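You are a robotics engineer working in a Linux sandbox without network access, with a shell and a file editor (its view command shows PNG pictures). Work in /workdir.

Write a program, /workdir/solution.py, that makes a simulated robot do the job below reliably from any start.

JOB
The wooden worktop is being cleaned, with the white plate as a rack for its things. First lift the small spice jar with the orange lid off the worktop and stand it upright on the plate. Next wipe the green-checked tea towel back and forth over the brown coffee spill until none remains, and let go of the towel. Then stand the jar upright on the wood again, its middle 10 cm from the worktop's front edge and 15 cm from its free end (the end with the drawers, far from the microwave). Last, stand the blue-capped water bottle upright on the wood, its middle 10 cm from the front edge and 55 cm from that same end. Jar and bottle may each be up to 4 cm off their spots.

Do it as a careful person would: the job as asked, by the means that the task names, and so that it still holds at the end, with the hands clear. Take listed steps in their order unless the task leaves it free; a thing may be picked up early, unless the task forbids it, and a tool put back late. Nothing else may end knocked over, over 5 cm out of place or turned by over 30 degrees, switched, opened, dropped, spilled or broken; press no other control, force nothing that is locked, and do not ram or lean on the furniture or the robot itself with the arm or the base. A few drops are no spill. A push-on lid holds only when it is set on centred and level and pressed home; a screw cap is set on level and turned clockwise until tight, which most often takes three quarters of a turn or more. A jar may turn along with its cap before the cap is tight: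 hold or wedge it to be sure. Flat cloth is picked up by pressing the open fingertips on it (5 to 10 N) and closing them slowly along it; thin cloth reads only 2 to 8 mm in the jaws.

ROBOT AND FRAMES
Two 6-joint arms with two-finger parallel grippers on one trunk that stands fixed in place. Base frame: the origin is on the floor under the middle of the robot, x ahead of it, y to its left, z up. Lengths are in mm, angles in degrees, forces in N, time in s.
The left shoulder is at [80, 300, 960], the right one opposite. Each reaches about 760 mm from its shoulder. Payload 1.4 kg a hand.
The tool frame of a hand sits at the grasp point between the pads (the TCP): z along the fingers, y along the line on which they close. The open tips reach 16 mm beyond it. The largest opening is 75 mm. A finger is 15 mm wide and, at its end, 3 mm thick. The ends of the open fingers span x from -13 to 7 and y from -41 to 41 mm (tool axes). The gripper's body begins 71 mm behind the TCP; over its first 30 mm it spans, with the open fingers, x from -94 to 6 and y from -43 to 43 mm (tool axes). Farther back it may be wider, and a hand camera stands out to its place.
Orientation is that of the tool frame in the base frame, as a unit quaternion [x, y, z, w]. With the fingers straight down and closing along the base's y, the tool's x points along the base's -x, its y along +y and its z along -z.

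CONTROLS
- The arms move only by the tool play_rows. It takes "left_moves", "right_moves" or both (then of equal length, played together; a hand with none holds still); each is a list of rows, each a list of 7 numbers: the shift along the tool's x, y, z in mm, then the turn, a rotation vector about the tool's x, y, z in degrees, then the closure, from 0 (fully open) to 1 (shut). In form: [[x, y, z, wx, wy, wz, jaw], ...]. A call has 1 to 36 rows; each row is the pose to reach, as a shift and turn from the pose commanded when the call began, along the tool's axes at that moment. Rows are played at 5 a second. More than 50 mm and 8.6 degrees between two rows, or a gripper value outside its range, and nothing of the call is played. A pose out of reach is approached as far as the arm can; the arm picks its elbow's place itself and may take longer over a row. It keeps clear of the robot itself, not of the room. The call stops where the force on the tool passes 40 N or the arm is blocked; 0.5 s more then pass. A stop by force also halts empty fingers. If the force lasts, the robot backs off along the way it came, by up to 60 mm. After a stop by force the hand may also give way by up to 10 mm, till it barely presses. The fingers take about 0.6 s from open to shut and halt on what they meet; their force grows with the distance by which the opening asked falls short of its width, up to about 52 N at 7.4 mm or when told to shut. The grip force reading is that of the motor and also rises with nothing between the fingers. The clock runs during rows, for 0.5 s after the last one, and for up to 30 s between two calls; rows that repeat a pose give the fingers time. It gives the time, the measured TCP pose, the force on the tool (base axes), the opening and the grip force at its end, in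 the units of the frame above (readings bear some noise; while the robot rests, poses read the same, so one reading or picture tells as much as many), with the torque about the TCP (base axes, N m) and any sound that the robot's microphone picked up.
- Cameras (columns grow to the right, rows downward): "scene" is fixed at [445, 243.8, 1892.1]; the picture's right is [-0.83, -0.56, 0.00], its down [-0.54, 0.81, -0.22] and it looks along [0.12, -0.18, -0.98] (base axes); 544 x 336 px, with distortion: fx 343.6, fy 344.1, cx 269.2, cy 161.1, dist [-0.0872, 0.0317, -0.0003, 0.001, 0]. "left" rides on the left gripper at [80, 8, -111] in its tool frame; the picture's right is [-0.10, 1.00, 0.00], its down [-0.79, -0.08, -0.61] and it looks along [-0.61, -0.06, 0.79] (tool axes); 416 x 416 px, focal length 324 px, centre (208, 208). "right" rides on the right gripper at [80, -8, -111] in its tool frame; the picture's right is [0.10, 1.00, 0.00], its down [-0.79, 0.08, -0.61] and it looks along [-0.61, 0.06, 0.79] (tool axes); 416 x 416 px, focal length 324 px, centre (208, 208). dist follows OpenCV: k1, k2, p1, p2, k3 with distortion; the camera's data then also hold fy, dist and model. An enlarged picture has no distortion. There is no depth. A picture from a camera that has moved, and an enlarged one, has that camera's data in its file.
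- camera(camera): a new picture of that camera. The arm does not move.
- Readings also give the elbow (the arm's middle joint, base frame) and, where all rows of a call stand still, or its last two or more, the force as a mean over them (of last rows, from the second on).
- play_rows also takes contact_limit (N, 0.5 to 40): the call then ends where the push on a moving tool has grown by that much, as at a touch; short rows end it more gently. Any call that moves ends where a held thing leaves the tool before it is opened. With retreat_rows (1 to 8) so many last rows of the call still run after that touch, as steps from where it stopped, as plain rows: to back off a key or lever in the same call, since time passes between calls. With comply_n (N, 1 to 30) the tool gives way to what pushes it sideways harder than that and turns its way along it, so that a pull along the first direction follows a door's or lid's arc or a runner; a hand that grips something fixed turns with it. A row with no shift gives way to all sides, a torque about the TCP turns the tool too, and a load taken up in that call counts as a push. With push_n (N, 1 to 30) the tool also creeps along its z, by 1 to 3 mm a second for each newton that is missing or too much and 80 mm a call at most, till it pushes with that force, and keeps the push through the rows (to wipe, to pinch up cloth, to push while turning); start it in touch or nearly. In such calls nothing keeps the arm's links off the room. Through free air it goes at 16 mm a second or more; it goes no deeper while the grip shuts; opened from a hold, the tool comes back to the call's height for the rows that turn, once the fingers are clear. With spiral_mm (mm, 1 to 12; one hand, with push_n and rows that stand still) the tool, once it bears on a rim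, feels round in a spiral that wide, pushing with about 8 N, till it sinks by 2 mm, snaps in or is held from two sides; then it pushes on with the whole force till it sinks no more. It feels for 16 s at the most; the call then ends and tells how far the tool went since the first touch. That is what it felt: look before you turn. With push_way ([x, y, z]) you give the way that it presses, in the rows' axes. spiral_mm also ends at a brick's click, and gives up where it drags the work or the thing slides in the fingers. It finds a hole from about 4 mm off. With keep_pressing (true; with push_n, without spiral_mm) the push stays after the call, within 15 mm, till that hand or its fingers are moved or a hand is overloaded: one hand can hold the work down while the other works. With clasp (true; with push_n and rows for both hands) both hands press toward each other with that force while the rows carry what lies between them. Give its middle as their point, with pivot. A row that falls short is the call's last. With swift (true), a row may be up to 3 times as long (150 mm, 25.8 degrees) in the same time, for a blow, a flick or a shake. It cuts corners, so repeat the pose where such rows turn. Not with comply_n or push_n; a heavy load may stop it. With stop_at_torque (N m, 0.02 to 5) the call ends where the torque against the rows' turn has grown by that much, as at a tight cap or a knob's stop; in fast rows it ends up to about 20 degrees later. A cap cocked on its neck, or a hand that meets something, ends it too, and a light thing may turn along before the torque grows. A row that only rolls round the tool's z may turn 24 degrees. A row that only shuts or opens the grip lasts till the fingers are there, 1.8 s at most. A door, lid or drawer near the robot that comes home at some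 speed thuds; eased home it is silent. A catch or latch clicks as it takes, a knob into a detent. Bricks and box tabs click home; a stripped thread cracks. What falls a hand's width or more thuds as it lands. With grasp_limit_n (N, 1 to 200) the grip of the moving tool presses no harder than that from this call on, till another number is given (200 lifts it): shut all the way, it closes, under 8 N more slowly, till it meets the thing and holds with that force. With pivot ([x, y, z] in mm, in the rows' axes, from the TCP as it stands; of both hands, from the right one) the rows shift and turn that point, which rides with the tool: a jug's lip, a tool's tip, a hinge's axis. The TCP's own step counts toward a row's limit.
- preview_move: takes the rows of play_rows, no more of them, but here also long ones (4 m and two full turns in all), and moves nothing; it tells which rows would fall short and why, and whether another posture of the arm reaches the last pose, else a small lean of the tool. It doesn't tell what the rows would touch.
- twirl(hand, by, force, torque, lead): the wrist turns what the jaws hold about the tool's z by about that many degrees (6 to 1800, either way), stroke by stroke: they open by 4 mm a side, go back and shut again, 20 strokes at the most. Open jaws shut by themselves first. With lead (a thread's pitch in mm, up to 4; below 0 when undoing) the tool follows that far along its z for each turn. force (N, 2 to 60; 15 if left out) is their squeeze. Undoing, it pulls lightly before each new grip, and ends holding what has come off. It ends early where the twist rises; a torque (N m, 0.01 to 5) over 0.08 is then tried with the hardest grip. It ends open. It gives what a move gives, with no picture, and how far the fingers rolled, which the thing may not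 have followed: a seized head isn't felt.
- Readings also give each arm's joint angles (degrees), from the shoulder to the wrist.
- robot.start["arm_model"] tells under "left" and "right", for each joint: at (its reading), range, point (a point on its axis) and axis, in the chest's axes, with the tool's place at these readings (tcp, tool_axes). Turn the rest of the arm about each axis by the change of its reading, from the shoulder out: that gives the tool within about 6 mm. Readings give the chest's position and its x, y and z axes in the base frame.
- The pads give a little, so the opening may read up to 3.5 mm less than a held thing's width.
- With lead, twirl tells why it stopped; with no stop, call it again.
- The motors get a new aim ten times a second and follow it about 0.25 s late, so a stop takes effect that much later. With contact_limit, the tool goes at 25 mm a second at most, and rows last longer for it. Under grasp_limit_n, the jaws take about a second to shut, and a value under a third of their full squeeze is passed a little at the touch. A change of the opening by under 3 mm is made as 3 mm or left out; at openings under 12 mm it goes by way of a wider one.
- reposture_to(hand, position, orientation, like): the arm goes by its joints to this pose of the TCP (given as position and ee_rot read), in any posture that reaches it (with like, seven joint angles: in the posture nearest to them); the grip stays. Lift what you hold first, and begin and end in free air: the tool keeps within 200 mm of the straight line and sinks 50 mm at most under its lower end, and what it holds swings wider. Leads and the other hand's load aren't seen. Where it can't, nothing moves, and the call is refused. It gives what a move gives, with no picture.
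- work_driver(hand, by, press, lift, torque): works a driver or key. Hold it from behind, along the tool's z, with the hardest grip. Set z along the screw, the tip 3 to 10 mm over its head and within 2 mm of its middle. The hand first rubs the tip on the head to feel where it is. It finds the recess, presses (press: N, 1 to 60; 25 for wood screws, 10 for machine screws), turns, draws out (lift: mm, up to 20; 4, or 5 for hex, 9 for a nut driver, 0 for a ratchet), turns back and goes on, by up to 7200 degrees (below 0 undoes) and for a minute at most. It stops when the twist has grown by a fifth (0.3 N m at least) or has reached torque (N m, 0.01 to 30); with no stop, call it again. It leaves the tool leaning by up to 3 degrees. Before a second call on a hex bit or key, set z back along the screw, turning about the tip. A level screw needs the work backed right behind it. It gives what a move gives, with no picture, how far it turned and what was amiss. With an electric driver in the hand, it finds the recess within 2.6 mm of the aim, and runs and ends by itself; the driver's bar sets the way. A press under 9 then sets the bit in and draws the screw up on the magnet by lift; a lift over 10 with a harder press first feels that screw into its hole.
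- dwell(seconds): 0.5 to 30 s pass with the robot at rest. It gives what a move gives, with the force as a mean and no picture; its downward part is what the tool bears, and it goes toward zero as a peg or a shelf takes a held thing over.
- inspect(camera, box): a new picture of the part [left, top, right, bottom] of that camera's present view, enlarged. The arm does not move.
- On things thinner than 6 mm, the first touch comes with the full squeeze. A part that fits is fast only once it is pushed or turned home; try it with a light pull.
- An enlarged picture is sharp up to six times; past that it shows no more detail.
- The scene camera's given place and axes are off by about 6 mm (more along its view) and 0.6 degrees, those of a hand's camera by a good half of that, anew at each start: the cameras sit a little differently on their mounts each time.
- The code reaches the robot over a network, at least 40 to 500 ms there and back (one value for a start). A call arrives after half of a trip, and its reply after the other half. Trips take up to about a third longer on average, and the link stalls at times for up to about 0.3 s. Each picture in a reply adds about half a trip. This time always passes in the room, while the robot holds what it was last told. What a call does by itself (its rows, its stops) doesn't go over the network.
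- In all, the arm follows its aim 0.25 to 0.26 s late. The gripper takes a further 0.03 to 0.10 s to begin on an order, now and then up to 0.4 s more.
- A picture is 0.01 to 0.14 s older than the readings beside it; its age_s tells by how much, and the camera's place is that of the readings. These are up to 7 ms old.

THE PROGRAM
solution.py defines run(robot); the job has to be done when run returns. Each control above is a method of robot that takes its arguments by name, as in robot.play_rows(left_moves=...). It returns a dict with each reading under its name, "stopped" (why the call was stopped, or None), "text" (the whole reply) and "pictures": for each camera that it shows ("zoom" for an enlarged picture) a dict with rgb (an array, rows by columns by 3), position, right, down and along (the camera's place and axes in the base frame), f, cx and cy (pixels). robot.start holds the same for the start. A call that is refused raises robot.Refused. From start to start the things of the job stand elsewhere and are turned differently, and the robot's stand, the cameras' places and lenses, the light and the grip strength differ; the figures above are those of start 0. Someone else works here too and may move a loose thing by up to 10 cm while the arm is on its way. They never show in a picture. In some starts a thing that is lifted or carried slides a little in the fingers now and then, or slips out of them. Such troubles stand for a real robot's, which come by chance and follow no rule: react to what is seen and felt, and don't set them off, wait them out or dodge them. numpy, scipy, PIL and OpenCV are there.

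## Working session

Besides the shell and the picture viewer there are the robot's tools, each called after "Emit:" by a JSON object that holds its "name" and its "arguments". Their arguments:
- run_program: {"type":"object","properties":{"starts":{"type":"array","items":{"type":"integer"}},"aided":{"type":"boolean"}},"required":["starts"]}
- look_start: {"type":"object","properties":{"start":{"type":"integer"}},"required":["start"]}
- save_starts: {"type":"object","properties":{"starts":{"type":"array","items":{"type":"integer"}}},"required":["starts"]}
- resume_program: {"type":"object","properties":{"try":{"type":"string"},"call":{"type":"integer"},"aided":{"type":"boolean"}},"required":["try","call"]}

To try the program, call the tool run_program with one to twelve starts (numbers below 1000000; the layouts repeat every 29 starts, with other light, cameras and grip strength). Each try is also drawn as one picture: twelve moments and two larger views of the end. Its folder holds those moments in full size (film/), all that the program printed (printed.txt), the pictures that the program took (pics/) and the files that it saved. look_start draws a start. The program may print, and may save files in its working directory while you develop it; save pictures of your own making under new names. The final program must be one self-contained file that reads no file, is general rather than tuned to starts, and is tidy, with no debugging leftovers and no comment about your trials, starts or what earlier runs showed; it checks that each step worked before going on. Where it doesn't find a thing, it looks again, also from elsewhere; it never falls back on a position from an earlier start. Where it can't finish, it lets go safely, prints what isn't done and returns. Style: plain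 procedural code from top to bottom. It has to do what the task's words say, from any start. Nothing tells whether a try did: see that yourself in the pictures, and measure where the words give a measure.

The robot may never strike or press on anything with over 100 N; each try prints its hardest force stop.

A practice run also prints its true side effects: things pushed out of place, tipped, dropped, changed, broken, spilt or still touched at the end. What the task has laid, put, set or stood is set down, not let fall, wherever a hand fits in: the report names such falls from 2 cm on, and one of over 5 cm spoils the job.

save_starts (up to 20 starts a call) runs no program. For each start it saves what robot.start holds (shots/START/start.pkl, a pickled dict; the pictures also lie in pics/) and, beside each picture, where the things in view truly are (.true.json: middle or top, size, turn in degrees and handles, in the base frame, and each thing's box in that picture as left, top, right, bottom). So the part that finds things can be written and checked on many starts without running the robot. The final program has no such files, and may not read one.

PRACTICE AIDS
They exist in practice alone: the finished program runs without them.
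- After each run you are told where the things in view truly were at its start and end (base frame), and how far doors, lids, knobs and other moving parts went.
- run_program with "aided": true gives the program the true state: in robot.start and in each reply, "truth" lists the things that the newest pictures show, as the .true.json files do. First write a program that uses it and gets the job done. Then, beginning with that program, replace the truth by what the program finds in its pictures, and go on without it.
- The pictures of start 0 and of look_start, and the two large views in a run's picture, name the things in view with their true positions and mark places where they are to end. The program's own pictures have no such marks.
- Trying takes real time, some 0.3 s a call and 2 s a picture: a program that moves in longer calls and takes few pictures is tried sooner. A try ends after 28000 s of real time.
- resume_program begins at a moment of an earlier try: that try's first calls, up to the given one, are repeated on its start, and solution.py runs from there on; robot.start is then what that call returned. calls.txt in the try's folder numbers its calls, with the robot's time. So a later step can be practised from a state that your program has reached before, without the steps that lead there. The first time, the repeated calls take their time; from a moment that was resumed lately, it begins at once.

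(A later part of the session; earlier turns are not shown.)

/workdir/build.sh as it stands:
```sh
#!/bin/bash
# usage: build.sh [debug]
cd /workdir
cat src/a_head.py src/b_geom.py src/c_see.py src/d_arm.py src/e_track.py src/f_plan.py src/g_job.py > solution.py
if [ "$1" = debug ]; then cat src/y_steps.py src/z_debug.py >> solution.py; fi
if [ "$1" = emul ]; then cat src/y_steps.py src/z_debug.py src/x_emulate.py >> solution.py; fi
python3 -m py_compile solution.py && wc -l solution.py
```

```bash
cd /workdir && ./build.sh && wc solution.py && cp solution.py tmp/solution_final_clean.py && sed -n 1,330p solution.py
```

```text
1338 solution.py
 1338  7857 62485 solution.py
"""Rack the spice jar on the plate, wipe up the coffee, then stand jar and bottle on their spots.

Lengths are in mm and angles in degrees, in the robot's base frame. The things, the spill and the
worktop's edges are found in the pictures. The right hand wipes; jar and bottle are moved by the
hand that reaches them best. Each step ends with a look that shows whether it has worked.
"""
import cv2
import numpy as np
from scipy import ndimage
from scipy.optimize import least_squares, lsq_linear
from scipy.spatial.transform import Rotation

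# The worktop and the things on it. Heights are counted from each thing's foot. mark_z is the height
# of the lid's middle or of the rim, and printed the span of heights in which a slide shows. A grasp
# is the fingers' pitch and their height; the flatter ones reach farther.
TOP = 910.0
TOP_THICKNESS = 40.0
PLATE_FLOOR = 6.0
PLATE_FLAT = 72.0
PLATE = dict(name="plate", radius=99.5, height=20.0, mark_z=19.0, size_error=0.04)
JAR = dict(name="jar", radius=21.5, height=103.0, mark_z=95.0, size_error=0.05, lid_radius=18.8, lid_half=8.0,
           weight=1.2, squeeze=35.0, held_width=42.0, printed=(-5, 100),
           grasps=[(58, 58), (66, 64), (74, 70), (45, 58)])
BOTTLE = dict(name="bottle", radius=32.0, height=217.0, mark_z=209.0, size_error=0.08, lid_radius=14.9, lid_half=8.0,
              weight=5.0, squeeze=26.0, held_width=56.0, printed=(45, 140),
              grasps=[(80, 120), (88, 124), (94, 128), (97, 133), (65, 120)])

UP = np.array([0.0, 0.0, 1.0])


# ---------------------------------------------------------------- geometry

def unit(v):
    return np.asarray(v, float) / np.linalg.norm(v)


def at(xy, z):
    return np.array([xy[0], xy[1], z], float)


def turn(degrees):
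    """Rotation matrix of a rotation vector."""
    return Rotation.from_rotvec(degrees, degrees=True).as_matrix()


def turn_of(matrix):
    return Rotation.from_matrix(matrix).as_rotvec(degrees=True)


def facing(yaw, pitch, roll=0.0):
    """Tool orientation with the fingers raised by pitch from straight down, toward yaw."""
    return Rotation.from_euler("ZYZ", [yaw, 180 - pitch, roll], degrees=True).as_matrix()


def heading(yaw):
    return np.array([np.cos(np.radians(yaw)), np.sin(np.radians(yaw)), 0.0])


def ring(centre, radius, count=72):
    """Points round a level circle."""
    angle = np.linspace(0, 2 * np.pi, count, endpoint=False)
    return centre + radius * np.c_[np.cos(angle), np.sin(angle), np.zeros(count)]


def view_of(picture, gain=1.0):
    """A picture with its camera: the columns of axes are right, down and along."""
    axes = np.array([picture["right"], picture["down"], picture["along"]], float).T
    return dict(rgb=np.minimum(gain * picture["rgb"], 255).astype(np.float32),
                at=np.array(picture["position"], float),
                axes=Rotation.from_matrix(axes).as_matrix(),
                dist=np.array(picture.get("dist", np.zeros(5)), float),
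                f=np.array([picture["f"], picture.get("fy", picture["f"])]),
                c=np.array([picture["cx"], picture["cy"]]) - 0.5)


def project(view, points):
    """Pixels of points; what lies behind the camera or far off its axis lands far outside."""
    local = (np.asarray(points, float) - view["at"]) @ view["axes"]
    depth = np.maximum(local[..., 2], 1e-3)
    x, y = np.clip(local[..., 0] / depth, -50, 50), np.clip(local[..., 1] / depth, -50, 50)
    k1, k2, p1, p2, k3 = view["dist"]
    r2 = np.minimum(x * x + y * y, 1.5)
    gain = 1 + r2 * (k1 + r2 * (k2 + r2 * k3))
    bent = np.stack([x * gain + 2 * p1 * x * y + p2 * (r2 + 2 * x * x),
                     y * gain + 2 * p2 * x * y + p1 * (r2 + 2 * y * y)], -1)
    return bent * view["f"] + view["c"]


def rays(view, pixels):
    """Directions through pixels, scaled to a depth of one."""
    plain = ((np.asarray(pixels, float) - view["c"]) / view["f"]).reshape(-1, 1, 2)
    xy = cv2.undistortPoints(plain, np.eye(3), view["dist"]).reshape(-1, 2)
    return (np.c_[xy, np.ones(len(xy))] @ view["axes"].T).reshape(np.shape(pixels)[:-1] + (3,))


def on_level(view, pixels, z):
    """Where the rays through pixels meet the level z."""
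    ray = rays(view, pixels)
    return view["at"] + ray * (z - view["at"][2]) / np.minimum(ray[..., 2:], -1e-3)


def in_frame(view, pixels, margin=1):
    rows, columns = view["rgb"].shape[:2]
    return np.all((pixels >= margin) & (pixels <= np.array([columns, rows]) - 1 - margin), -1)


def sample(image, pixels):
    grid = np.asarray(pixels, np.float32)
    return cv2.remap(image, grid[..., 0], grid[..., 1], cv2.INTER_LINEAR, borderMode=cv2.BORDER_REPLICATE)


# ---------------------------------------------------------------- finding things in a picture

def finger_tips(rgb):
    """Pixels of the two open fingertips in a hand camera's picture, or None."""
    bright = cv2.GaussianBlur(rgb.max(2), (0, 0), 0.8)
    body = np.median(bright[-60:, 100:-100])
    dark = cv2.morphologyEx((bright < body + 55).astype(np.uint8), cv2.MORPH_OPEN, np.ones((3, 3), np.uint8))
    labels, _ = ndimage.label(dark)
    hand = labels == np.bincount(labels[-40:][dark[-40:] > 0], minlength=1).argmax()
    tips = []
    for first, last in ((70, 208), (208, 346)):
        rows, columns = np.nonzero(hand[:, first:last])
        if not len(rows) or not 135 < rows.min() < 205:
            return None
        end = columns[rows <= rows.min() + 5]
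        if np.ptp(end) > 16:
            return None
        tips.append([end.mean() + first, rows.min()])
    return np.array(tips)


def colour_score(view, thing):
    """How orange (jar) or blue (bottle) each pixel is, plain and relative to its brightness."""
    red, green, blue = cv2.split(cv2.GaussianBlur(view["rgb"], (0, 0), 0.7))
    plain = red - (green + blue) / 2 if thing is JAR else blue - (red + green) / 2
    return plain, plain / (np.maximum(red, blue) + 12)


def edge_points(view, score, points, normals, span, step):
    """Where score drops most steeply, by at least step, along the normals through points."""
    offsets = np.arange(-span - 2, span + 2.01, 0.5)
    lines = points[:, None] + offsets[None, :, None] * normals[:, None]
    profile = sample(score, lines)
    drop = profile[:, :-8] - profile[:, 8:]
    steep = (profile[:, 2:-6] - profile[:, 6:-2]) * np.exp(-0.3 * (offsets[4:-4] / span) ** 2)
    best = np.clip(steep.argmax(1), 1, steep.shape[1] - 2)
    index = np.arange(len(points))
    before, peak, after = (steep[index, best + k] for k in (-1, 0, 1))
    shift = np.clip(0.5 * (before - after) / np.minimum(before - 2 * peak + after, -1e-6), -1, 1)
    found = points + (offsets[4:-4][best] + 0.5 * shift)[:, None] * normals
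    beyond = sample(view["rgb"], (found + 3 * normals)[None])[0]
    on_robot = (beyond.max(1) < 100) & (np.ptp(beyond, axis=1) < 22)
    return found, (drop[index, best] > step) & in_frame(view, found, 3) & ~on_robot


def lid_outline(view, thing, centre, normals):
    """The points of the lid's outline that have these outward normals."""
    rims = np.vstack([ring(centre + side * thing["lid_half"] * UP, thing["lid_radius"]) for side in (-1, 1)])
    pixels = project(view, rims)
    return pixels[(pixels @ normals.T).argmax(0)]


def fit_lid(view, thing, score, centre):
    """Fit the lid's outline near centre; gives its middle and the share of the outline that matches."""
    middle = project(view, centre)
    upward = unit(project(view, centre + 5 * UP) - middle + 1e-6)
    angle = np.arctan2(upward[1], upward[0]) + np.radians(np.linspace(-115, 115, 31))
    normals = np.c_[np.cos(angle), np.sin(angle)]
    for reach in (0.45, 0.25, 0.12):
        size = view["f"][0] * thing["lid_radius"] / np.linalg.norm(centre - view["at"])
        outline = lid_outline(view, thing, centre, normals)
        inside = np.median(sample(score, (0.6 * outline + 0.4 * project(view, centre))[None]))
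        points, good = edge_points(view, score, outline, normals, max(2.0, reach * size), 0.2 * max(inside, 30))
        if good.sum() < 12:
            return centre, 0.0

        def miss(c):
            return ((lid_outline(view, thing, c, normals) - points) * normals).sum(1)[good]
        tolerance = 0.5 + 0.02 * size
        start = centre
        centre = start + least_squares(lambda d: np.r_[miss(start + d), d / 300], np.zeros(3), loss="soft_l1",
                                       f_scale=tolerance / 2, x_scale=5.0, max_nfev=15).x
    return centre, float((abs(miss(centre)) < 1.5 * tolerance).sum() / len(normals))


def looks_like_lid(view, thing, score, centre):
    """Whether the outline is filled with the lid's colour, which ends there (unlike label or contents)."""
    middle = project(view, centre)
    normals = ring(np.zeros(3), 1.0, count=24)[:, :2]
    spokes = lid_outline(view, thing, centre, normals) - middle
    upward = normals @ unit(project(view, centre + 5 * UP) - middle + 1e-6)
    within = np.array([middle + k * spokes[upward > 0.45] for k in (0.45, 0.6, 0.75)])
    inside = sample(score, within)
    outside = sample(score, np.array([middle + k * spokes + 2 * normals for k in (1.3, 1.6, 1.9)]))
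    ground = np.median(outside)
    contrast = np.median(inside) - ground
    red, green, blue = np.median(sample(view["rgb"], within), (0, 1))
    return (contrast > 20 and np.percentile(inside, 10) - ground > 0.55 * contrast
            and np.sort(outside[:, upward > -0.6].ravel())[-3] - ground < 0.45 * contrast
            and (thing is BOTTLE or green - blue < 0.54 * (red - blue)))


def lid_guesses(view, thing, mask):
    """Rough middles of lids that would fill the upper ends of the mask's largest patches."""
    labels, count = ndimage.label(mask)
    areas = np.bincount(labels.ravel(), minlength=count + 1)[1:]
    guesses = []
    for label in np.argsort(-areas)[:6] + 1:
        pixels = np.argwhere(labels == label)[:, ::-1].astype(float)
        if len(pixels) < 25:
            continue
        ray = rays(view, pixels.mean(0))
        upward = unit(project(view, view["at"] + 300 * ray + 5 * UP) - pixels.mean(0) + 1e-6)
        across = np.array([upward[1], -upward[0]])
        along, side = pixels @ upward, pixels @ across
        head = side[along > along.max() - 0.5 * np.ptp(side) - 1]
        size = (np.ptp(head) + 1) / 2
        steep = abs(unit(ray)[2])
        rise = size * (steep + thing["lid_half"] / thing["lid_radius"] * np.sqrt(1 - steep ** 2))
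        ray = rays(view, (along.max() - rise) * upward + (head.min() + head.max()) / 2 * across)
        guesses.append(view["at"] + ray * view["f"][0] * thing["lid_radius"] / size)
    return guesses


def lid_candidates(view, thing, expected):
    """Middles of everything in the picture that has the colour and outline of the thing's lid."""
    plain, relative = colour_score(view, thing)
    limit = 0.25 if thing is BOTTLE else max(0.42, np.percentile(relative, 80) + 0.12)
    mask = ndimage.binary_opening((relative > limit) & (plain > 25), np.ones((3, 3)))
    guesses = lid_guesses(view, thing, mask)
    if thing is BOTTLE:
        guesses += lid_guesses(view, thing, ndimage.binary_closing(mask, np.ones((3, 3)), iterations=4))
    if expected is not None and in_frame(view, project(view, expected)):
        guesses.append(expected)
    fits = sorted((fit_lid(view, thing, plain, guess) for guess in guesses), key=lambda fit: -fit[1])
    return [centre for centre, share in fits if share > 0.6 and looks_like_lid(view, thing, plain, centre)]


def top_view(view, low, high, z, step):
    """The picture as seen from above on level z: grid of places, their colours, and which are in view."""
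    x, y = np.meshgrid(np.arange(low[0], high[0], step), np.arange(low[1], high[1], step), indexing="ij")
    places = np.stack([x, y, np.full(x.shape, z)], -1)
    pixels = project(view, places)
    colours = sample(view["rgb"], pixels)
    robot = (colours.max(2) < 100) & (np.ptp(colours, axis=2) < 22)
    return places, colours, in_frame(view, pixels) & ~robot


def fit_plate(view, centre):
    """Fit the plate's rim near centre; gives its middle and the share of the rim that matches."""
    whiteness = cv2.GaussianBlur(view["rgb"][..., 2] - 0.55 * view["rgb"][..., 0], (0, 0), 0.7)
    for reach in (14.0, 7.0, 3.5):
        rim = project(view, ring(centre, PLATE["radius"]))
        tangents = np.roll(rim, -1, 0) - np.roll(rim, 1, 0)
        normals = tangents[:, ::-1] * [1, -1] / (np.linalg.norm(tangents, axis=1)[:, None] + 1e-9)
        normals *= np.sign(((rim - rim.mean(0)) * normals).sum())
        scale = view["f"][0] / np.linalg.norm(centre - view["at"])
        points, good = edge_points(view, whiteness, rim, normals, max(2.0, reach * scale), 18)
        if good.sum() < 15:
            return centre, 0.0

        def miss(c):
            return ((project(view, ring(c, PLATE["radius"])) - points) * normals).sum(1)[good]
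        start = centre
        centre = start + least_squares(lambda d: np.r_[miss(start + d), d / 100], np.zeros(3), loss="soft_l1",
                                       f_scale=0.5, x_scale=5.0, max_nfev=15).x
    return centre, float((abs(miss(centre)) < 1.0 + 0.8 * scale).sum() / len(rim))


def plate_candidates(view):
    """The middle of the plate's rim, if the picture shows it well."""
    step = 5.0
    places, colours, seen = top_view(view, (380, -400), (1100, 650), TOP + PLATE["mark_z"], step)
    white = np.clip((colours[..., 2] / (colours[..., 0] + 1) - 0.72) / 0.12, -1, 1) * seen
    radius = step * np.hypot(*np.mgrid[-26:27, -26:27])
    inner, outer = (radius > 50) & (radius < 92), (radius > 108) & (radius < 130)
    pattern = inner / inner.sum() - outer / outer.sum()
    match = cv2.filter2D(white.astype(np.float32), -1, pattern, borderType=cv2.BORDER_CONSTANT)
    if match.max() < 0.6:
        return []
    centre, share = fit_plate(view, places[np.unravel_index(match.argmax(), match.shape)])
    return [centre] if share > 0.45 and unit(view["at"] - centre)[2] > 0.4 else []


def in_shade_of(view, places, centre, radius, height):
    """Which places an upright cylinder hides from the camera."""
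    reach = (view["at"][:2] - places[..., :2]) * min(1.0, height / (view["at"][2] - TOP))
    share = np.clip(((centre - places[..., :2]) * reach).sum(-1) / ((reach ** 2).sum(-1) + 1e-6), 0, 1)
    return np.linalg.norm(places[..., :2] + share[..., None] * reach - centre, axis=-1) < radius


def edge_votes(view, levels, axis, inward, span, blocks):
    """How much the picture favours wood beginning at each level along a base axis, on the side inward."""
    rgb = cv2.GaussianBlur(view["rgb"], (0, 0), 1.0)
    points = np.zeros((len(levels), 100, 3))
    points[..., axis], points[..., 1 - axis] = levels[:, None], np.linspace(*span, 100)
    side_shows = inward * (levels - view["at"][axis]) > 0
    points[..., 2] = np.where(side_shows, TOP - TOP_THICKNESS, TOP)[:, None]
    pixels = project(view, points)
    colours = sample(rgb, pixels)
    warmth = (colours[..., 0] - colours[..., 2]) / (colours.sum(2) + 30)
    seen = in_frame(view, pixels) & ndimage.minimum_filter1d(colours.max(2) > 85, 7, axis=0)
    for block in blocks:
        seen &= ~in_shade_of(view, on_level(view, pixels, TOP), *block)
    outside, inside, beyond = (np.clip(np.arange(len(levels)) + inward * k, 0, len(levels) - 1) for k in (-5, 5, 25))
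    rise = np.minimum(warmth[inside], np.where(seen[beyond], warmth[beyond], 1)) - warmth[outside]
    return (np.clip(rise, -0.1, 0.1) * (seen[inside] & seen[outside])).sum(1)


def find_edge(views, axis, inward, span, blocks):
    """Where the worktop ends along a base axis, or None."""
    levels = np.arange(250.0, 800.0, 1.5)
    votes = sum(edge_votes(view, levels, axis, inward, span, blocks) for view in views)
    near = abs(levels - levels[votes.argmax()]) < 20
    if votes.max() < max(2.0, 2 * votes[~near].max()):
        return None
    return float(np.average(levels, weights=near * np.maximum(votes - 0.5 * votes.max(), 0)))


def tints(view, low, high, z, step, blocks):
    """A top view whose colours are logarithms relative to the wood, without what the blocks hide."""
    places, colours, seen = top_view(view, low, high, z, step)
    seen = ndimage.binary_erosion(seen, iterations=int(4 / step) + 1, border_value=1)
    for block in blocks:
        seen &= ~in_shade_of(view, places, *block)
    colours = np.log(colours + 4)
    warmth = colours[..., 0] - colours[..., 2]
    wood = seen & (warmth > 0.24) & (warmth < 0.75)
    if wood.sum() * step ** 2 < 3000:
```

```bash
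cd /workdir && sed -n 330,760p solution.py
```

```text
    if wood.sum() * step ** 2 < 3000:
        return places, 0 * colours, seen & False
    return places, colours - np.median(colours[wood], 0), seen


def largest_patch(mask, weights):
    labels, count = ndimage.label(mask)
    return (labels == 1 + np.argmax(ndimage.sum(weights, labels, range(1, count + 1)))) if count else mask


def find_towel(view, front, blocks):
    """The places on a grid of 3 mm, and which of them the towel is seen to cover."""
    places, tint, seen = tints(view, (front, -700), (front + 500, 300), TOP + 4, 3.0, blocks)
    red, green, blue = cv2.split(cv2.GaussianBlur(tint, (0, 0), 0.7))
    pale = seen & (blue - red > 0.18)
    stripes = ndimage.binary_opening(pale & (2 * green - red - blue > 0.04), np.ones((2, 2)))
    cloth = ndimage.binary_closing(pale & ndimage.binary_dilation(stripes, iterations=15), iterations=3)
    cloth = largest_patch(ndimage.binary_opening(cloth, iterations=3), stripes)
    return places, ndimage.binary_fill_holes(cloth) & ((cloth & stripes).sum() > 40)


def find_spill(view, front, blocks):
    """Places covered by the pool of coffee."""
    places, tint, seen = tints(view, (front + 8, -500), (front + 350, 400), TOP, 2.0, blocks)
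    brown = seen & (tint[..., 1] - tint[..., 0] < -0.2) & (tint[..., 0] < -0.2)
    brown = ndimage.binary_opening(brown, iterations=2)
    return places[largest_patch(brown, brown)][:, :2]


def find_stains(view, low, high, blocks):
    """The places between two corners, which of them show bare wood or coffee, and which show coffee.

    Coffee is darker than the wood round it and, unlike a shadow, browner too.
    """
    places, tint, seen = tints(view, low, high, TOP, 1.0, blocks)
    red, green, blue = cv2.split(cv2.GaussianBlur(tint, (0, 0), 0.8))
    cloth = ndimage.binary_opening(seen & (green - red > 0.085) & (blue - green > 0.04), iterations=3)
    free = seen & (ndimage.distance_transform_edt(~cloth) > 20) if cloth.any() else seen
    brown, wood = red - 1.5 * blue, free
    for _ in range(2):
        share = cv2.GaussianBlur(wood.astype(np.float32), (0, 0), 22)
        ground = cv2.GaussianBlur(brown * wood, (0, 0), 22) / (share + 1e-6)
        wood = free & (brown - ground < 0.12)
    coffee = free & (brown - ground > 0.26) & (red < -0.08) & (red - blue > np.maximum(0.1, -0.3 * red))
    return places[..., :2], free, ndimage.binary_opening(coffee, np.ones((3, 3)))


def stripes_of(view, thing, foot, axis):
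    """How the colours change, millimetre by millimetre, up the near side of a held thing."""
    side = unit(np.cross(axis, view["at"] - foot))
    angle = np.radians(np.arange(-45, 46, 5))[:, None]
    around = thing["radius"] * (np.cos(angle) * np.cross(side, axis) + np.sin(angle) * side)
    pixels = project(view, foot + np.arange(*thing["printed"])[:, None, None] * axis + around)
    colours = np.log(sample(cv2.GaussianBlur(view["rgb"], (0, 0), 1.0), pixels) + 20)
    change = ndimage.gaussian_filter1d(colours, 1.5, axis=0, order=1)
    return np.clip(change, -0.06, 0.06) * in_frame(view, pixels, 6)[..., None]


def slide_between(before, after):
    """By how many millimetres the stripes have moved down; zero unless they match clearly better so."""
    padded = np.pad(before, ((0, 50), (0, 0), (0, 0)))
    match = np.array([(padded[slide:slide + len(after)] * after).sum() for slide in range(50)])
    return int(match.argmax()) if match.max() > 1.3 * match[0] else 0


# ---------------------------------------------------------------- moving the arms

JOINTS = [0, 1, 3, 4, 5, 6]
STIFFNESS = np.array([80.0, 80.0, 80.0, 10.0, 10.0, 10.0])   # N m per radian
FRICTION = np.array([0.4, 0.7, 0.6, 0.6, 0.45, 0.3])         # degrees by which a joint trails
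MOST_TRIM = 3.0                                              # degrees by which a joint is led at most
MOST_MADE_UP = 8.6                                           # degrees by which a joint's reading is corrected at most
ELBOW_LIMIT = 19.0
OPEN = 75.0

state = {}


class Trouble(Exception):
    """A step has failed and cannot be mended."""


def chain(hand, q):
    """Position and orientation of the tool as read at joint angles q, and its Jacobian (per radian)."""
    model = state[hand]["model"]
    rotation, shift, points, axes = np.eye(3), state["chest"], [], []
    for angle, joint in zip(q, JOINTS):
        point, axis = np.array(model["point"][joint]), unit(model["axis"][joint])
        points.append(rotation @ point + shift)
        axes.append(rotation @ axis)
        step = cv2.Rodrigues(axis * np.radians(angle - model["at"][joint]))[0]
        shift = shift + rotation @ (point - step @ point)
        rotation = rotation @ step
    position = rotation @ model["tcp"] + shift
    jacobian = np.vstack([np.cross(axes, position - np.array(points)).T, np.array(axes).T])
    return position, rotation @ state[hand]["tool_axes"], jacobian


def true_chain(hand, q, errors=None):
    """The same for the tool as it truly lies. The errors are six offsets of the joints and a swing of the arm.

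    The readings make up for the swing, and for the shift that the offsets cause in the rest posture,
    but only for a share of both where that takes too much of a joint, as when the arm is stretched.
    """
    arm = state[hand]
    errors = arm["errors"] if errors is None else errors
    position, orientation, jacobian = chain(hand, q + errors[:6])
    shift, pivot = -arm["rest_levers"] @ errors[:6], at(arm["pivot"], 0)
    needed = np.degrees(np.linalg.lstsq(jacobian, np.r_[shift, 0, 0, 0], rcond=None)[0])
    share = MOST_MADE_UP / max(abs(needed).max(), MOST_MADE_UP)
    swing = turn((1 - share) * errors[6] * UP)
    return pivot + swing @ (position - pivot) + share * shift, swing @ orientation, jacobian


def solve(hand, position, orientation, q, limits=None):
    """Joint angles near q for a pose, and by how many mm they fall short of it."""
    low, high = state[hand]["limits"] if limits is None else limits
    weights = np.array([1, 1, 1, 200, 200, 200.0])
    q = np.clip(q, low, high)
    for _ in range(40):
        p, r, jacobian = true_chain(hand, q)
        miss = weights * np.r_[position - p, cv2.Rodrigues(orientation @ r.T)[0].ravel()]
        system = np.vstack([np.radians(jacobian * weights[:, None]), 0.1 * np.eye(6)])
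        bounds = (np.maximum(low - q, -15), np.minimum(high - q, 15))
        step = lsq_linear(system, np.r_[miss, np.zeros(6)], bounds, method="bvls").x
        q = q + step
        if abs(step).max() < 0.01:
            break
    return q, float(np.linalg.norm(miss))


def reachable(hand, position, orientation):
    seed = np.array([0.0, 25.0, 80.0, 20.0, 90.0, 0.0])
    return solve(hand, position, orientation, seed)[1] < 1.0


def bearing(hand, point):
    """The yaw in which the arm stretches toward a point."""
    way = np.asarray(point)[:2] - state[hand]["pivot"]
    return float(np.degrees(np.arctan2(way[1], way[0])))


def read(reply):
    """Note the readings of a reply, and hand it on."""
    for hand in ("left", "right"):
        state[hand]["q"] = np.array(reply[hand + "_joint angles"], float)[JOINTS]
        state[hand].update(width=reply[hand + "_gripper_width"], squeeze=reply[hand + "_grip_force"])
    return reply


def prepare(robot):
    """Take in the arms' models and present poses."""
    state.clear()
    start = robot.start
    state.update(robot=robot, chest=np.array(start["chest position"], float))
    for hand in ("left", "right"):
        model = start["arm_model"][hand]
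        limits = np.array(model["range"], float)[JOINTS].T + [[1.5], [-1.5]]
        limits[0, 2] = ELBOW_LIMIT
        state[hand] = dict(model=model, limits=limits, pivot=(state["chest"] + model["point"][0])[:2], jaw=0.0,
                           tool_axes=Rotation.from_matrix(np.array(model["tool_axes"]).T).as_matrix(),
                           errors=np.zeros(7), push=np.zeros(3))
    read(start)
    for hand in ("left", "right"):
        state[hand]["rest_levers"] = np.radians(chain(hand, state[hand]["q"])[2][:3])
        adopt_pose(hand)


def pose(hand):
    """Where the tool is, as far as the arm's errors are known."""
    return true_chain(hand, state[hand]["q"])[:2]


def aim(hand):
    """Where the tool is meant to be."""
    return true_chain(hand, state[hand]["aim"])[:2]


def give(hand, q, push):
    """By how much the soft joints must be led for the tool to exert the force push."""
    return np.degrees(chain(hand, q)[2][:3].T @ push / 1000 / STIFFNESS)


def adopt_pose(hand):
    """Take the present pose as the arm's aim, as is needed after a call was cut short."""
    arm = state[hand]
    arm["aim"], arm["trim"] = arm["q"], np.zeros(6)
    arm["command"] = arm["q"] + give(hand, arm["aim"], arm["push"])


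def steps_between(hand, first, last):
    """Joint commands that lead from first to last in steps that a row can take."""
    (p0, r0, _), (p1, r1, _) = chain(hand, first), chain(hand, last)
    if np.linalg.norm(p1 - p0) < 46 and np.linalg.norm(turn_of(r0.T @ r1)) < 7.5:
        return [last]
    return steps_between(hand, first, (first + last) / 2) + steps_between(hand, (first + last) / 2, last)


def play(hand, commands, jaws, **options):
    """Play joint commands as rows; says whether all were played."""
    arm = state[hand]
    steps = [(step, jaw) for before, command, jaw in zip([arm["command"], *commands], commands, jaws)
             for step in steps_between(hand, before, command)]
    for first in range(0, len(steps), 36):
        p0, r0, _ = chain(hand, arm["command"])
        rows = []
        for command, jaw in steps[first:first + 36]:
            p, r, _ = chain(hand, command)
            rows.append([float(v) for v in (*(r0.T @ (p - p0)), *turn_of(r0.T @ r), jaw)])
        reply = read(state["robot"].play_rows(**{hand + "_moves": rows}, **options))
        arm["command"], arm["jaw"] = command, jaw
        if reply["stopped"] or "out of reach" in reply["text"]:
            if "now the measured one" in reply["text"]:
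                arm["push"] = np.zeros(3)
            adopt_pose(hand)
            return False
    return True


def command_for(hand, q, push, trim):
    """The joint command that takes the arm to q and makes it push; at a joint's limit, the nearest one."""
    low, high = state[hand]["limits"]
    command = q + give(hand, q, push) + trim
    if np.all((low <= command) & (command <= high)):
        return command
    return solve(hand, *true_chain(hand, command)[:2], command)[0]


def move(hand, *poses, speed=150.0, push=None, jaw=None):
    """Go through the poses on straight lines, starting and ending gently, at speed mm/s.

    On the way the tool's push and the closure change to the given ones. Says whether nothing stopped the arm.
    """
    arm = state[hand]
    poses = [aim(hand), *poses]
    lengths = [max(np.linalg.norm(p1 - p0), 4 * np.linalg.norm(turn_of(r0.T @ r1)), 1e-3)
               for (p0, r0), (p1, r1) in zip(poses, poses[1:])]
    marks = np.r_[0, np.cumsum(lengths)]
    push = arm["push"] if push is None else np.asarray(push, float)
    jaw = arm["jaw"] if jaw is None else jaw
    count = int(max(5 * marks[-1] / speed, np.linalg.norm(push - arm["push"]))) + 3
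    pace = np.minimum(np.minimum(np.arange(count) + 1, count - np.arange(count) - 0.5), 3)
    shares = np.cumsum(pace) / pace.sum()
    q, trim, commands = arm["aim"], arm["trim"], []
    for share in shares:
        leg = min(np.searchsorted(marks, share * marks[-1]) - 1, len(lengths) - 1)
        part = (share * marks[-1] - marks[leg]) / lengths[leg]
        (p0, r0), (p1, r1) = poses[leg:leg + 2]
        before, (q, _) = q, solve(hand, p0 + part * (p1 - p0), r0 @ turn(part * turn_of(r0.T @ r1)), q)
        trim = trim + (np.sign(q - before) * FRICTION - trim) * np.minimum(abs(q - before) / 1.0, 1)
        commands.append(command_for(hand, q, arm["push"] + share * (push - arm["push"]), trim))
    jaws = arm["jaw"] + shares * (jaw - arm["jaw"])
    arm.update(aim=q, trim=trim, push=push)
    return play(hand, commands, np.clip(jaws, 0, 1))


def settle(hand, tolerance, tries=6):
    """Lead each joint on until the tool is at its aim, within tolerance (ahead, sideways, up).

    A joint that sticks, or has to turn back, gets a little more. Says whether nothing stopped the arm.
    """
    arm = state[hand]
    goal, goal_turn = aim(hand)
    went = arm["trim"]
    for _ in range(tries):
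        position, orientation = pose(hand)
        miss = turn([0, 0, -bearing(hand, goal)]) @ (goal - position)
        if np.all(abs(miss) <= tolerance) and np.linalg.norm(turn_of(goal_turn @ orientation.T)) < 1.5:
            break
        before = arm["q"]
        room = np.clip(arm["limits"] - arm["command"], -MOST_TRIM - arm["trim"], MOST_TRIM - arm["trim"])
        lag = solve(hand, goal, goal_turn, before, before + room + [[-0.01], [0.01]])[0] - before
        arm["trim"] = arm["trim"] + (abs(lag) > 0.1) * (lag + (lag * went <= 0) * np.sign(lag) * 0.7 * FRICTION)
        command = command_for(hand, arm["aim"], arm["push"], arm["trim"])
        if not play(hand, [(arm["command"] + command) / 2, command], [arm["jaw"]] * 2):
            return False
        went = (arm["q"] - before) * (abs(arm["q"] - before) > 0.05)
    return True


# ---------------------------------------------------------------- keeping track of things
# One Kalman filter holds the errors of the joints and cameras and the places of the things,
# so that every picture of a thing also calibrates the camera that took it.

SLOTS = dict(left=np.r_[0:13], right=np.r_[13:26], scene=np.r_[26:32],
             jar=np.r_[32:34], bottle=np.r_[34:36], plate=np.r_[36:38])
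FINGER_TIPS = np.array([[4.2, -39.4, 16.0], [4.2, 39.4, 16.0]])


def begin_tracking():
    hand = [0.7, 0.7, 0.7, 2.6, 2.0, 3.0, 1.0] + [3.0] * 3 + [0.4] * 3
    state.update(belief=np.zeros(38), doubt=np.diag(np.square(2 * hand + [7.0] * 3 + [0.6] * 3 + [1.0] * 6)),
                 known=set(), held=None)


def place(thing):
    """Where the thing is believed to stand, as x and y."""
    return state["belief"][SLOTS[thing["name"]]].copy()


def set_place(thing, xy, spread, belief=None, doubt=None):
    """Forget where the thing was, and take it to be within about spread of xy."""
    slots = SLOTS[thing["name"]]
    belief, doubt = (state["belief"], state["doubt"]) if belief is None else (belief, doubt)
    belief[slots], doubt[slots], doubt[:, slots] = xy[:2], 0, 0
    doubt[slots, slots] = spread ** 2


def floor_at(xy):
    """Height of what a thing stands on there: the plate or the wood."""
    on_plate = "plate" in state["known"] and np.linalg.norm(xy[:2] - place(PLATE)) < PLATE["radius"]
    return TOP + PLATE_FLOOR * on_plate


def corrected(view, belief=None):
    """The view with its camera where the filter believes it to be."""
    error = (state["belief"] if belief is None else belief)[SLOTS[view["camera"]]]
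    position, axes = view["at"], view["axes"]
    if view["camera"] != "scene":
        (p0, r0), (p1, r1, _) = view["tool"], true_chain(view["camera"], view["q"], error[:7])
        position, axes = p1 + r1 @ r0.T @ (position - p0), r1 @ r0.T @ axes
    return dict(view, at=position + axes @ error[-6:-3], axes=axes @ turn(error[-3:]))


def weigh(miss, slots, belief, doubt):
    """The belief and doubt after a measurement whose scaled residual is miss(belief), and its surprise."""
    guess = belief
    for _ in range(3):
        residual, slope = miss(guess), np.zeros((len(miss(guess)), len(belief)))
        for slot in slots:
            slope[:, slot] = (residual - miss(guess + 0.01 * (np.arange(len(belief)) == slot))) / 0.01
        news = residual + slope @ (guess - belief)
        spread = slope @ doubt @ slope.T + np.eye(len(news))
        surprise = news @ np.linalg.solve(spread, news)
        spread += np.eye(len(news)) * max(0.0, surprise / 6 - 1)
        gain = doubt @ slope.T @ np.linalg.inv(spread)
        guess = belief + gain @ news
    return guess, doubt - gain @ slope @ doubt, surprise


def accept(belief, doubt):
    """Make this the filter's state, and tell the arms their errors."""
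    state.update(belief=belief, doubt=(doubt + doubt.T) / 2)
    for hand in ("left", "right"):
        state[hand]["errors"] = belief[SLOTS[hand][:7]]


def track_fingers(view):
    """Learn from the open fingertips in a hand camera's view how that camera sits on its mount."""
    tips = finger_tips(view["rgb"]) if state[view["camera"]]["width"] > OPEN - 1 else None
    if tips is None:
        return

    def miss(belief):
        position, orientation, _ = true_chain(view["camera"], view["q"], belief[SLOTS[view["camera"]][:7]])
        return (tips - project(corrected(view, belief), position + FINGER_TIPS @ orientation.T)).ravel() / 1.5
    belief, doubt, surprise = weigh(miss, SLOTS[view["camera"]][7:], state["belief"], state["doubt"])
    if surprise < 15:
        accept(belief, doubt)


def track(view, thing):
    """Look for the upright thing in the view and learn from it; says whether it was found."""
    seen_from = corrected(view)
    slots = np.r_[SLOTS[view["camera"]], SLOTS[thing["name"]]]
    known = thing["name"] in state["known"]
    expected = at(place(thing), floor_at(place(thing)) + thing["mark_z"]) if known else None
    candidates = plate_candidates(seen_from) if thing is PLATE else lid_candidates(seen_from, thing, expected)
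    for moved in (False, True) if known else (True,):
        for centre in candidates:
            belief, doubt = state["belief"].copy(), state["doubt"].copy()
            if moved:
                set_place(thing, centre, 200.0, belief, doubt)
            z = (TOP if thing is PLATE else floor_at(belief[slots[-2:]])) + thing["mark_z"]
            seen = (centre - seen_from["at"]) @ seen_from["axes"]

            def miss(guess):
                camera = corrected(view, guess)
                due = (at(guess[slots[-2:]], z) - camera["at"]) @ camera["axes"]
                aside = (unit(seen) - unit(due))[:2] / (0.003 + 0.4 / np.linalg.norm(seen))
                return np.r_[aside, np.log(np.linalg.norm(seen) / np.linalg.norm(due)) / thing["size_error"]]
            belief, doubt, surprise = weigh(miss, slots, belief, doubt)
            likely = not known or np.linalg.norm(belief[slots[-2:]] - place(thing)) < 170
            if surprise < (7 if moved else 14) and likely and 400 < belief[slots[-2]] < 1150:
                accept(belief, doubt)
                state["known"].add(thing["name"])
                return True
    return False


def track_rim(view):
    """Learn from what a held thing leaves in sight of the plate's rim how the hand lies to it, above all sideways."""
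    seen_from, z = corrected(view), TOP + PLATE["mark_z"]
    centre, share = fit_plate(seen_from, at(place(PLATE), z))
    if share < 0.25:
        return
    seen = (centre - seen_from["at"]) @ seen_from["axes"]

    def miss(belief):
        camera = corrected(view, belief)
        return (seen - (at(belief[SLOTS["plate"]], z) - camera["at"]) @ camera["axes"]) / (3.0, 12.0, 12.0)
    belief, doubt, surprise = weigh(miss, np.r_[SLOTS[view["camera"]], SLOTS["plate"]], state["belief"], state["doubt"])
    if surprise < 14:
        accept(belief, doubt)


def snap(camera, box=None):
    """A new picture, brightened if it is dim, or an enlarged part of one, with the arm's pose as read."""
    robot = state["robot"]
    if box:
        view = view_of(robot.inspect(camera=camera, box=box)["pictures"]["zoom"])
    else:
        picture = robot.camera(camera=camera)["pictures"][camera]
        view = view_of(picture, np.clip(215 / (np.percentile(picture["rgb"].max(2), 85) + 1), 1.0, 1.4))
    view["camera"] = camera
    if camera != "scene":
        view.update(q=state[camera]["q"], tool=chain(camera, state[camera]["q"])[:2])
    return view


def look(camera):
    """Take a picture and track the things in it; gives the names of those that it shows."""
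    view = state["view"] = snap(camera)
    if camera != "scene":
        joints = SLOTS[camera][:6]
        state["doubt"][joints, joints] += np.square([0.08, 0.08, 0.08, 0.2, 0.2, 0.2])
        track_fingers(view)
    return {thing["name"] for thing in (JAR, PLATE, BOTTLE) if thing is not state["held"] and track(view, thing)}


def blocks(margin=0.0, without=None):
```

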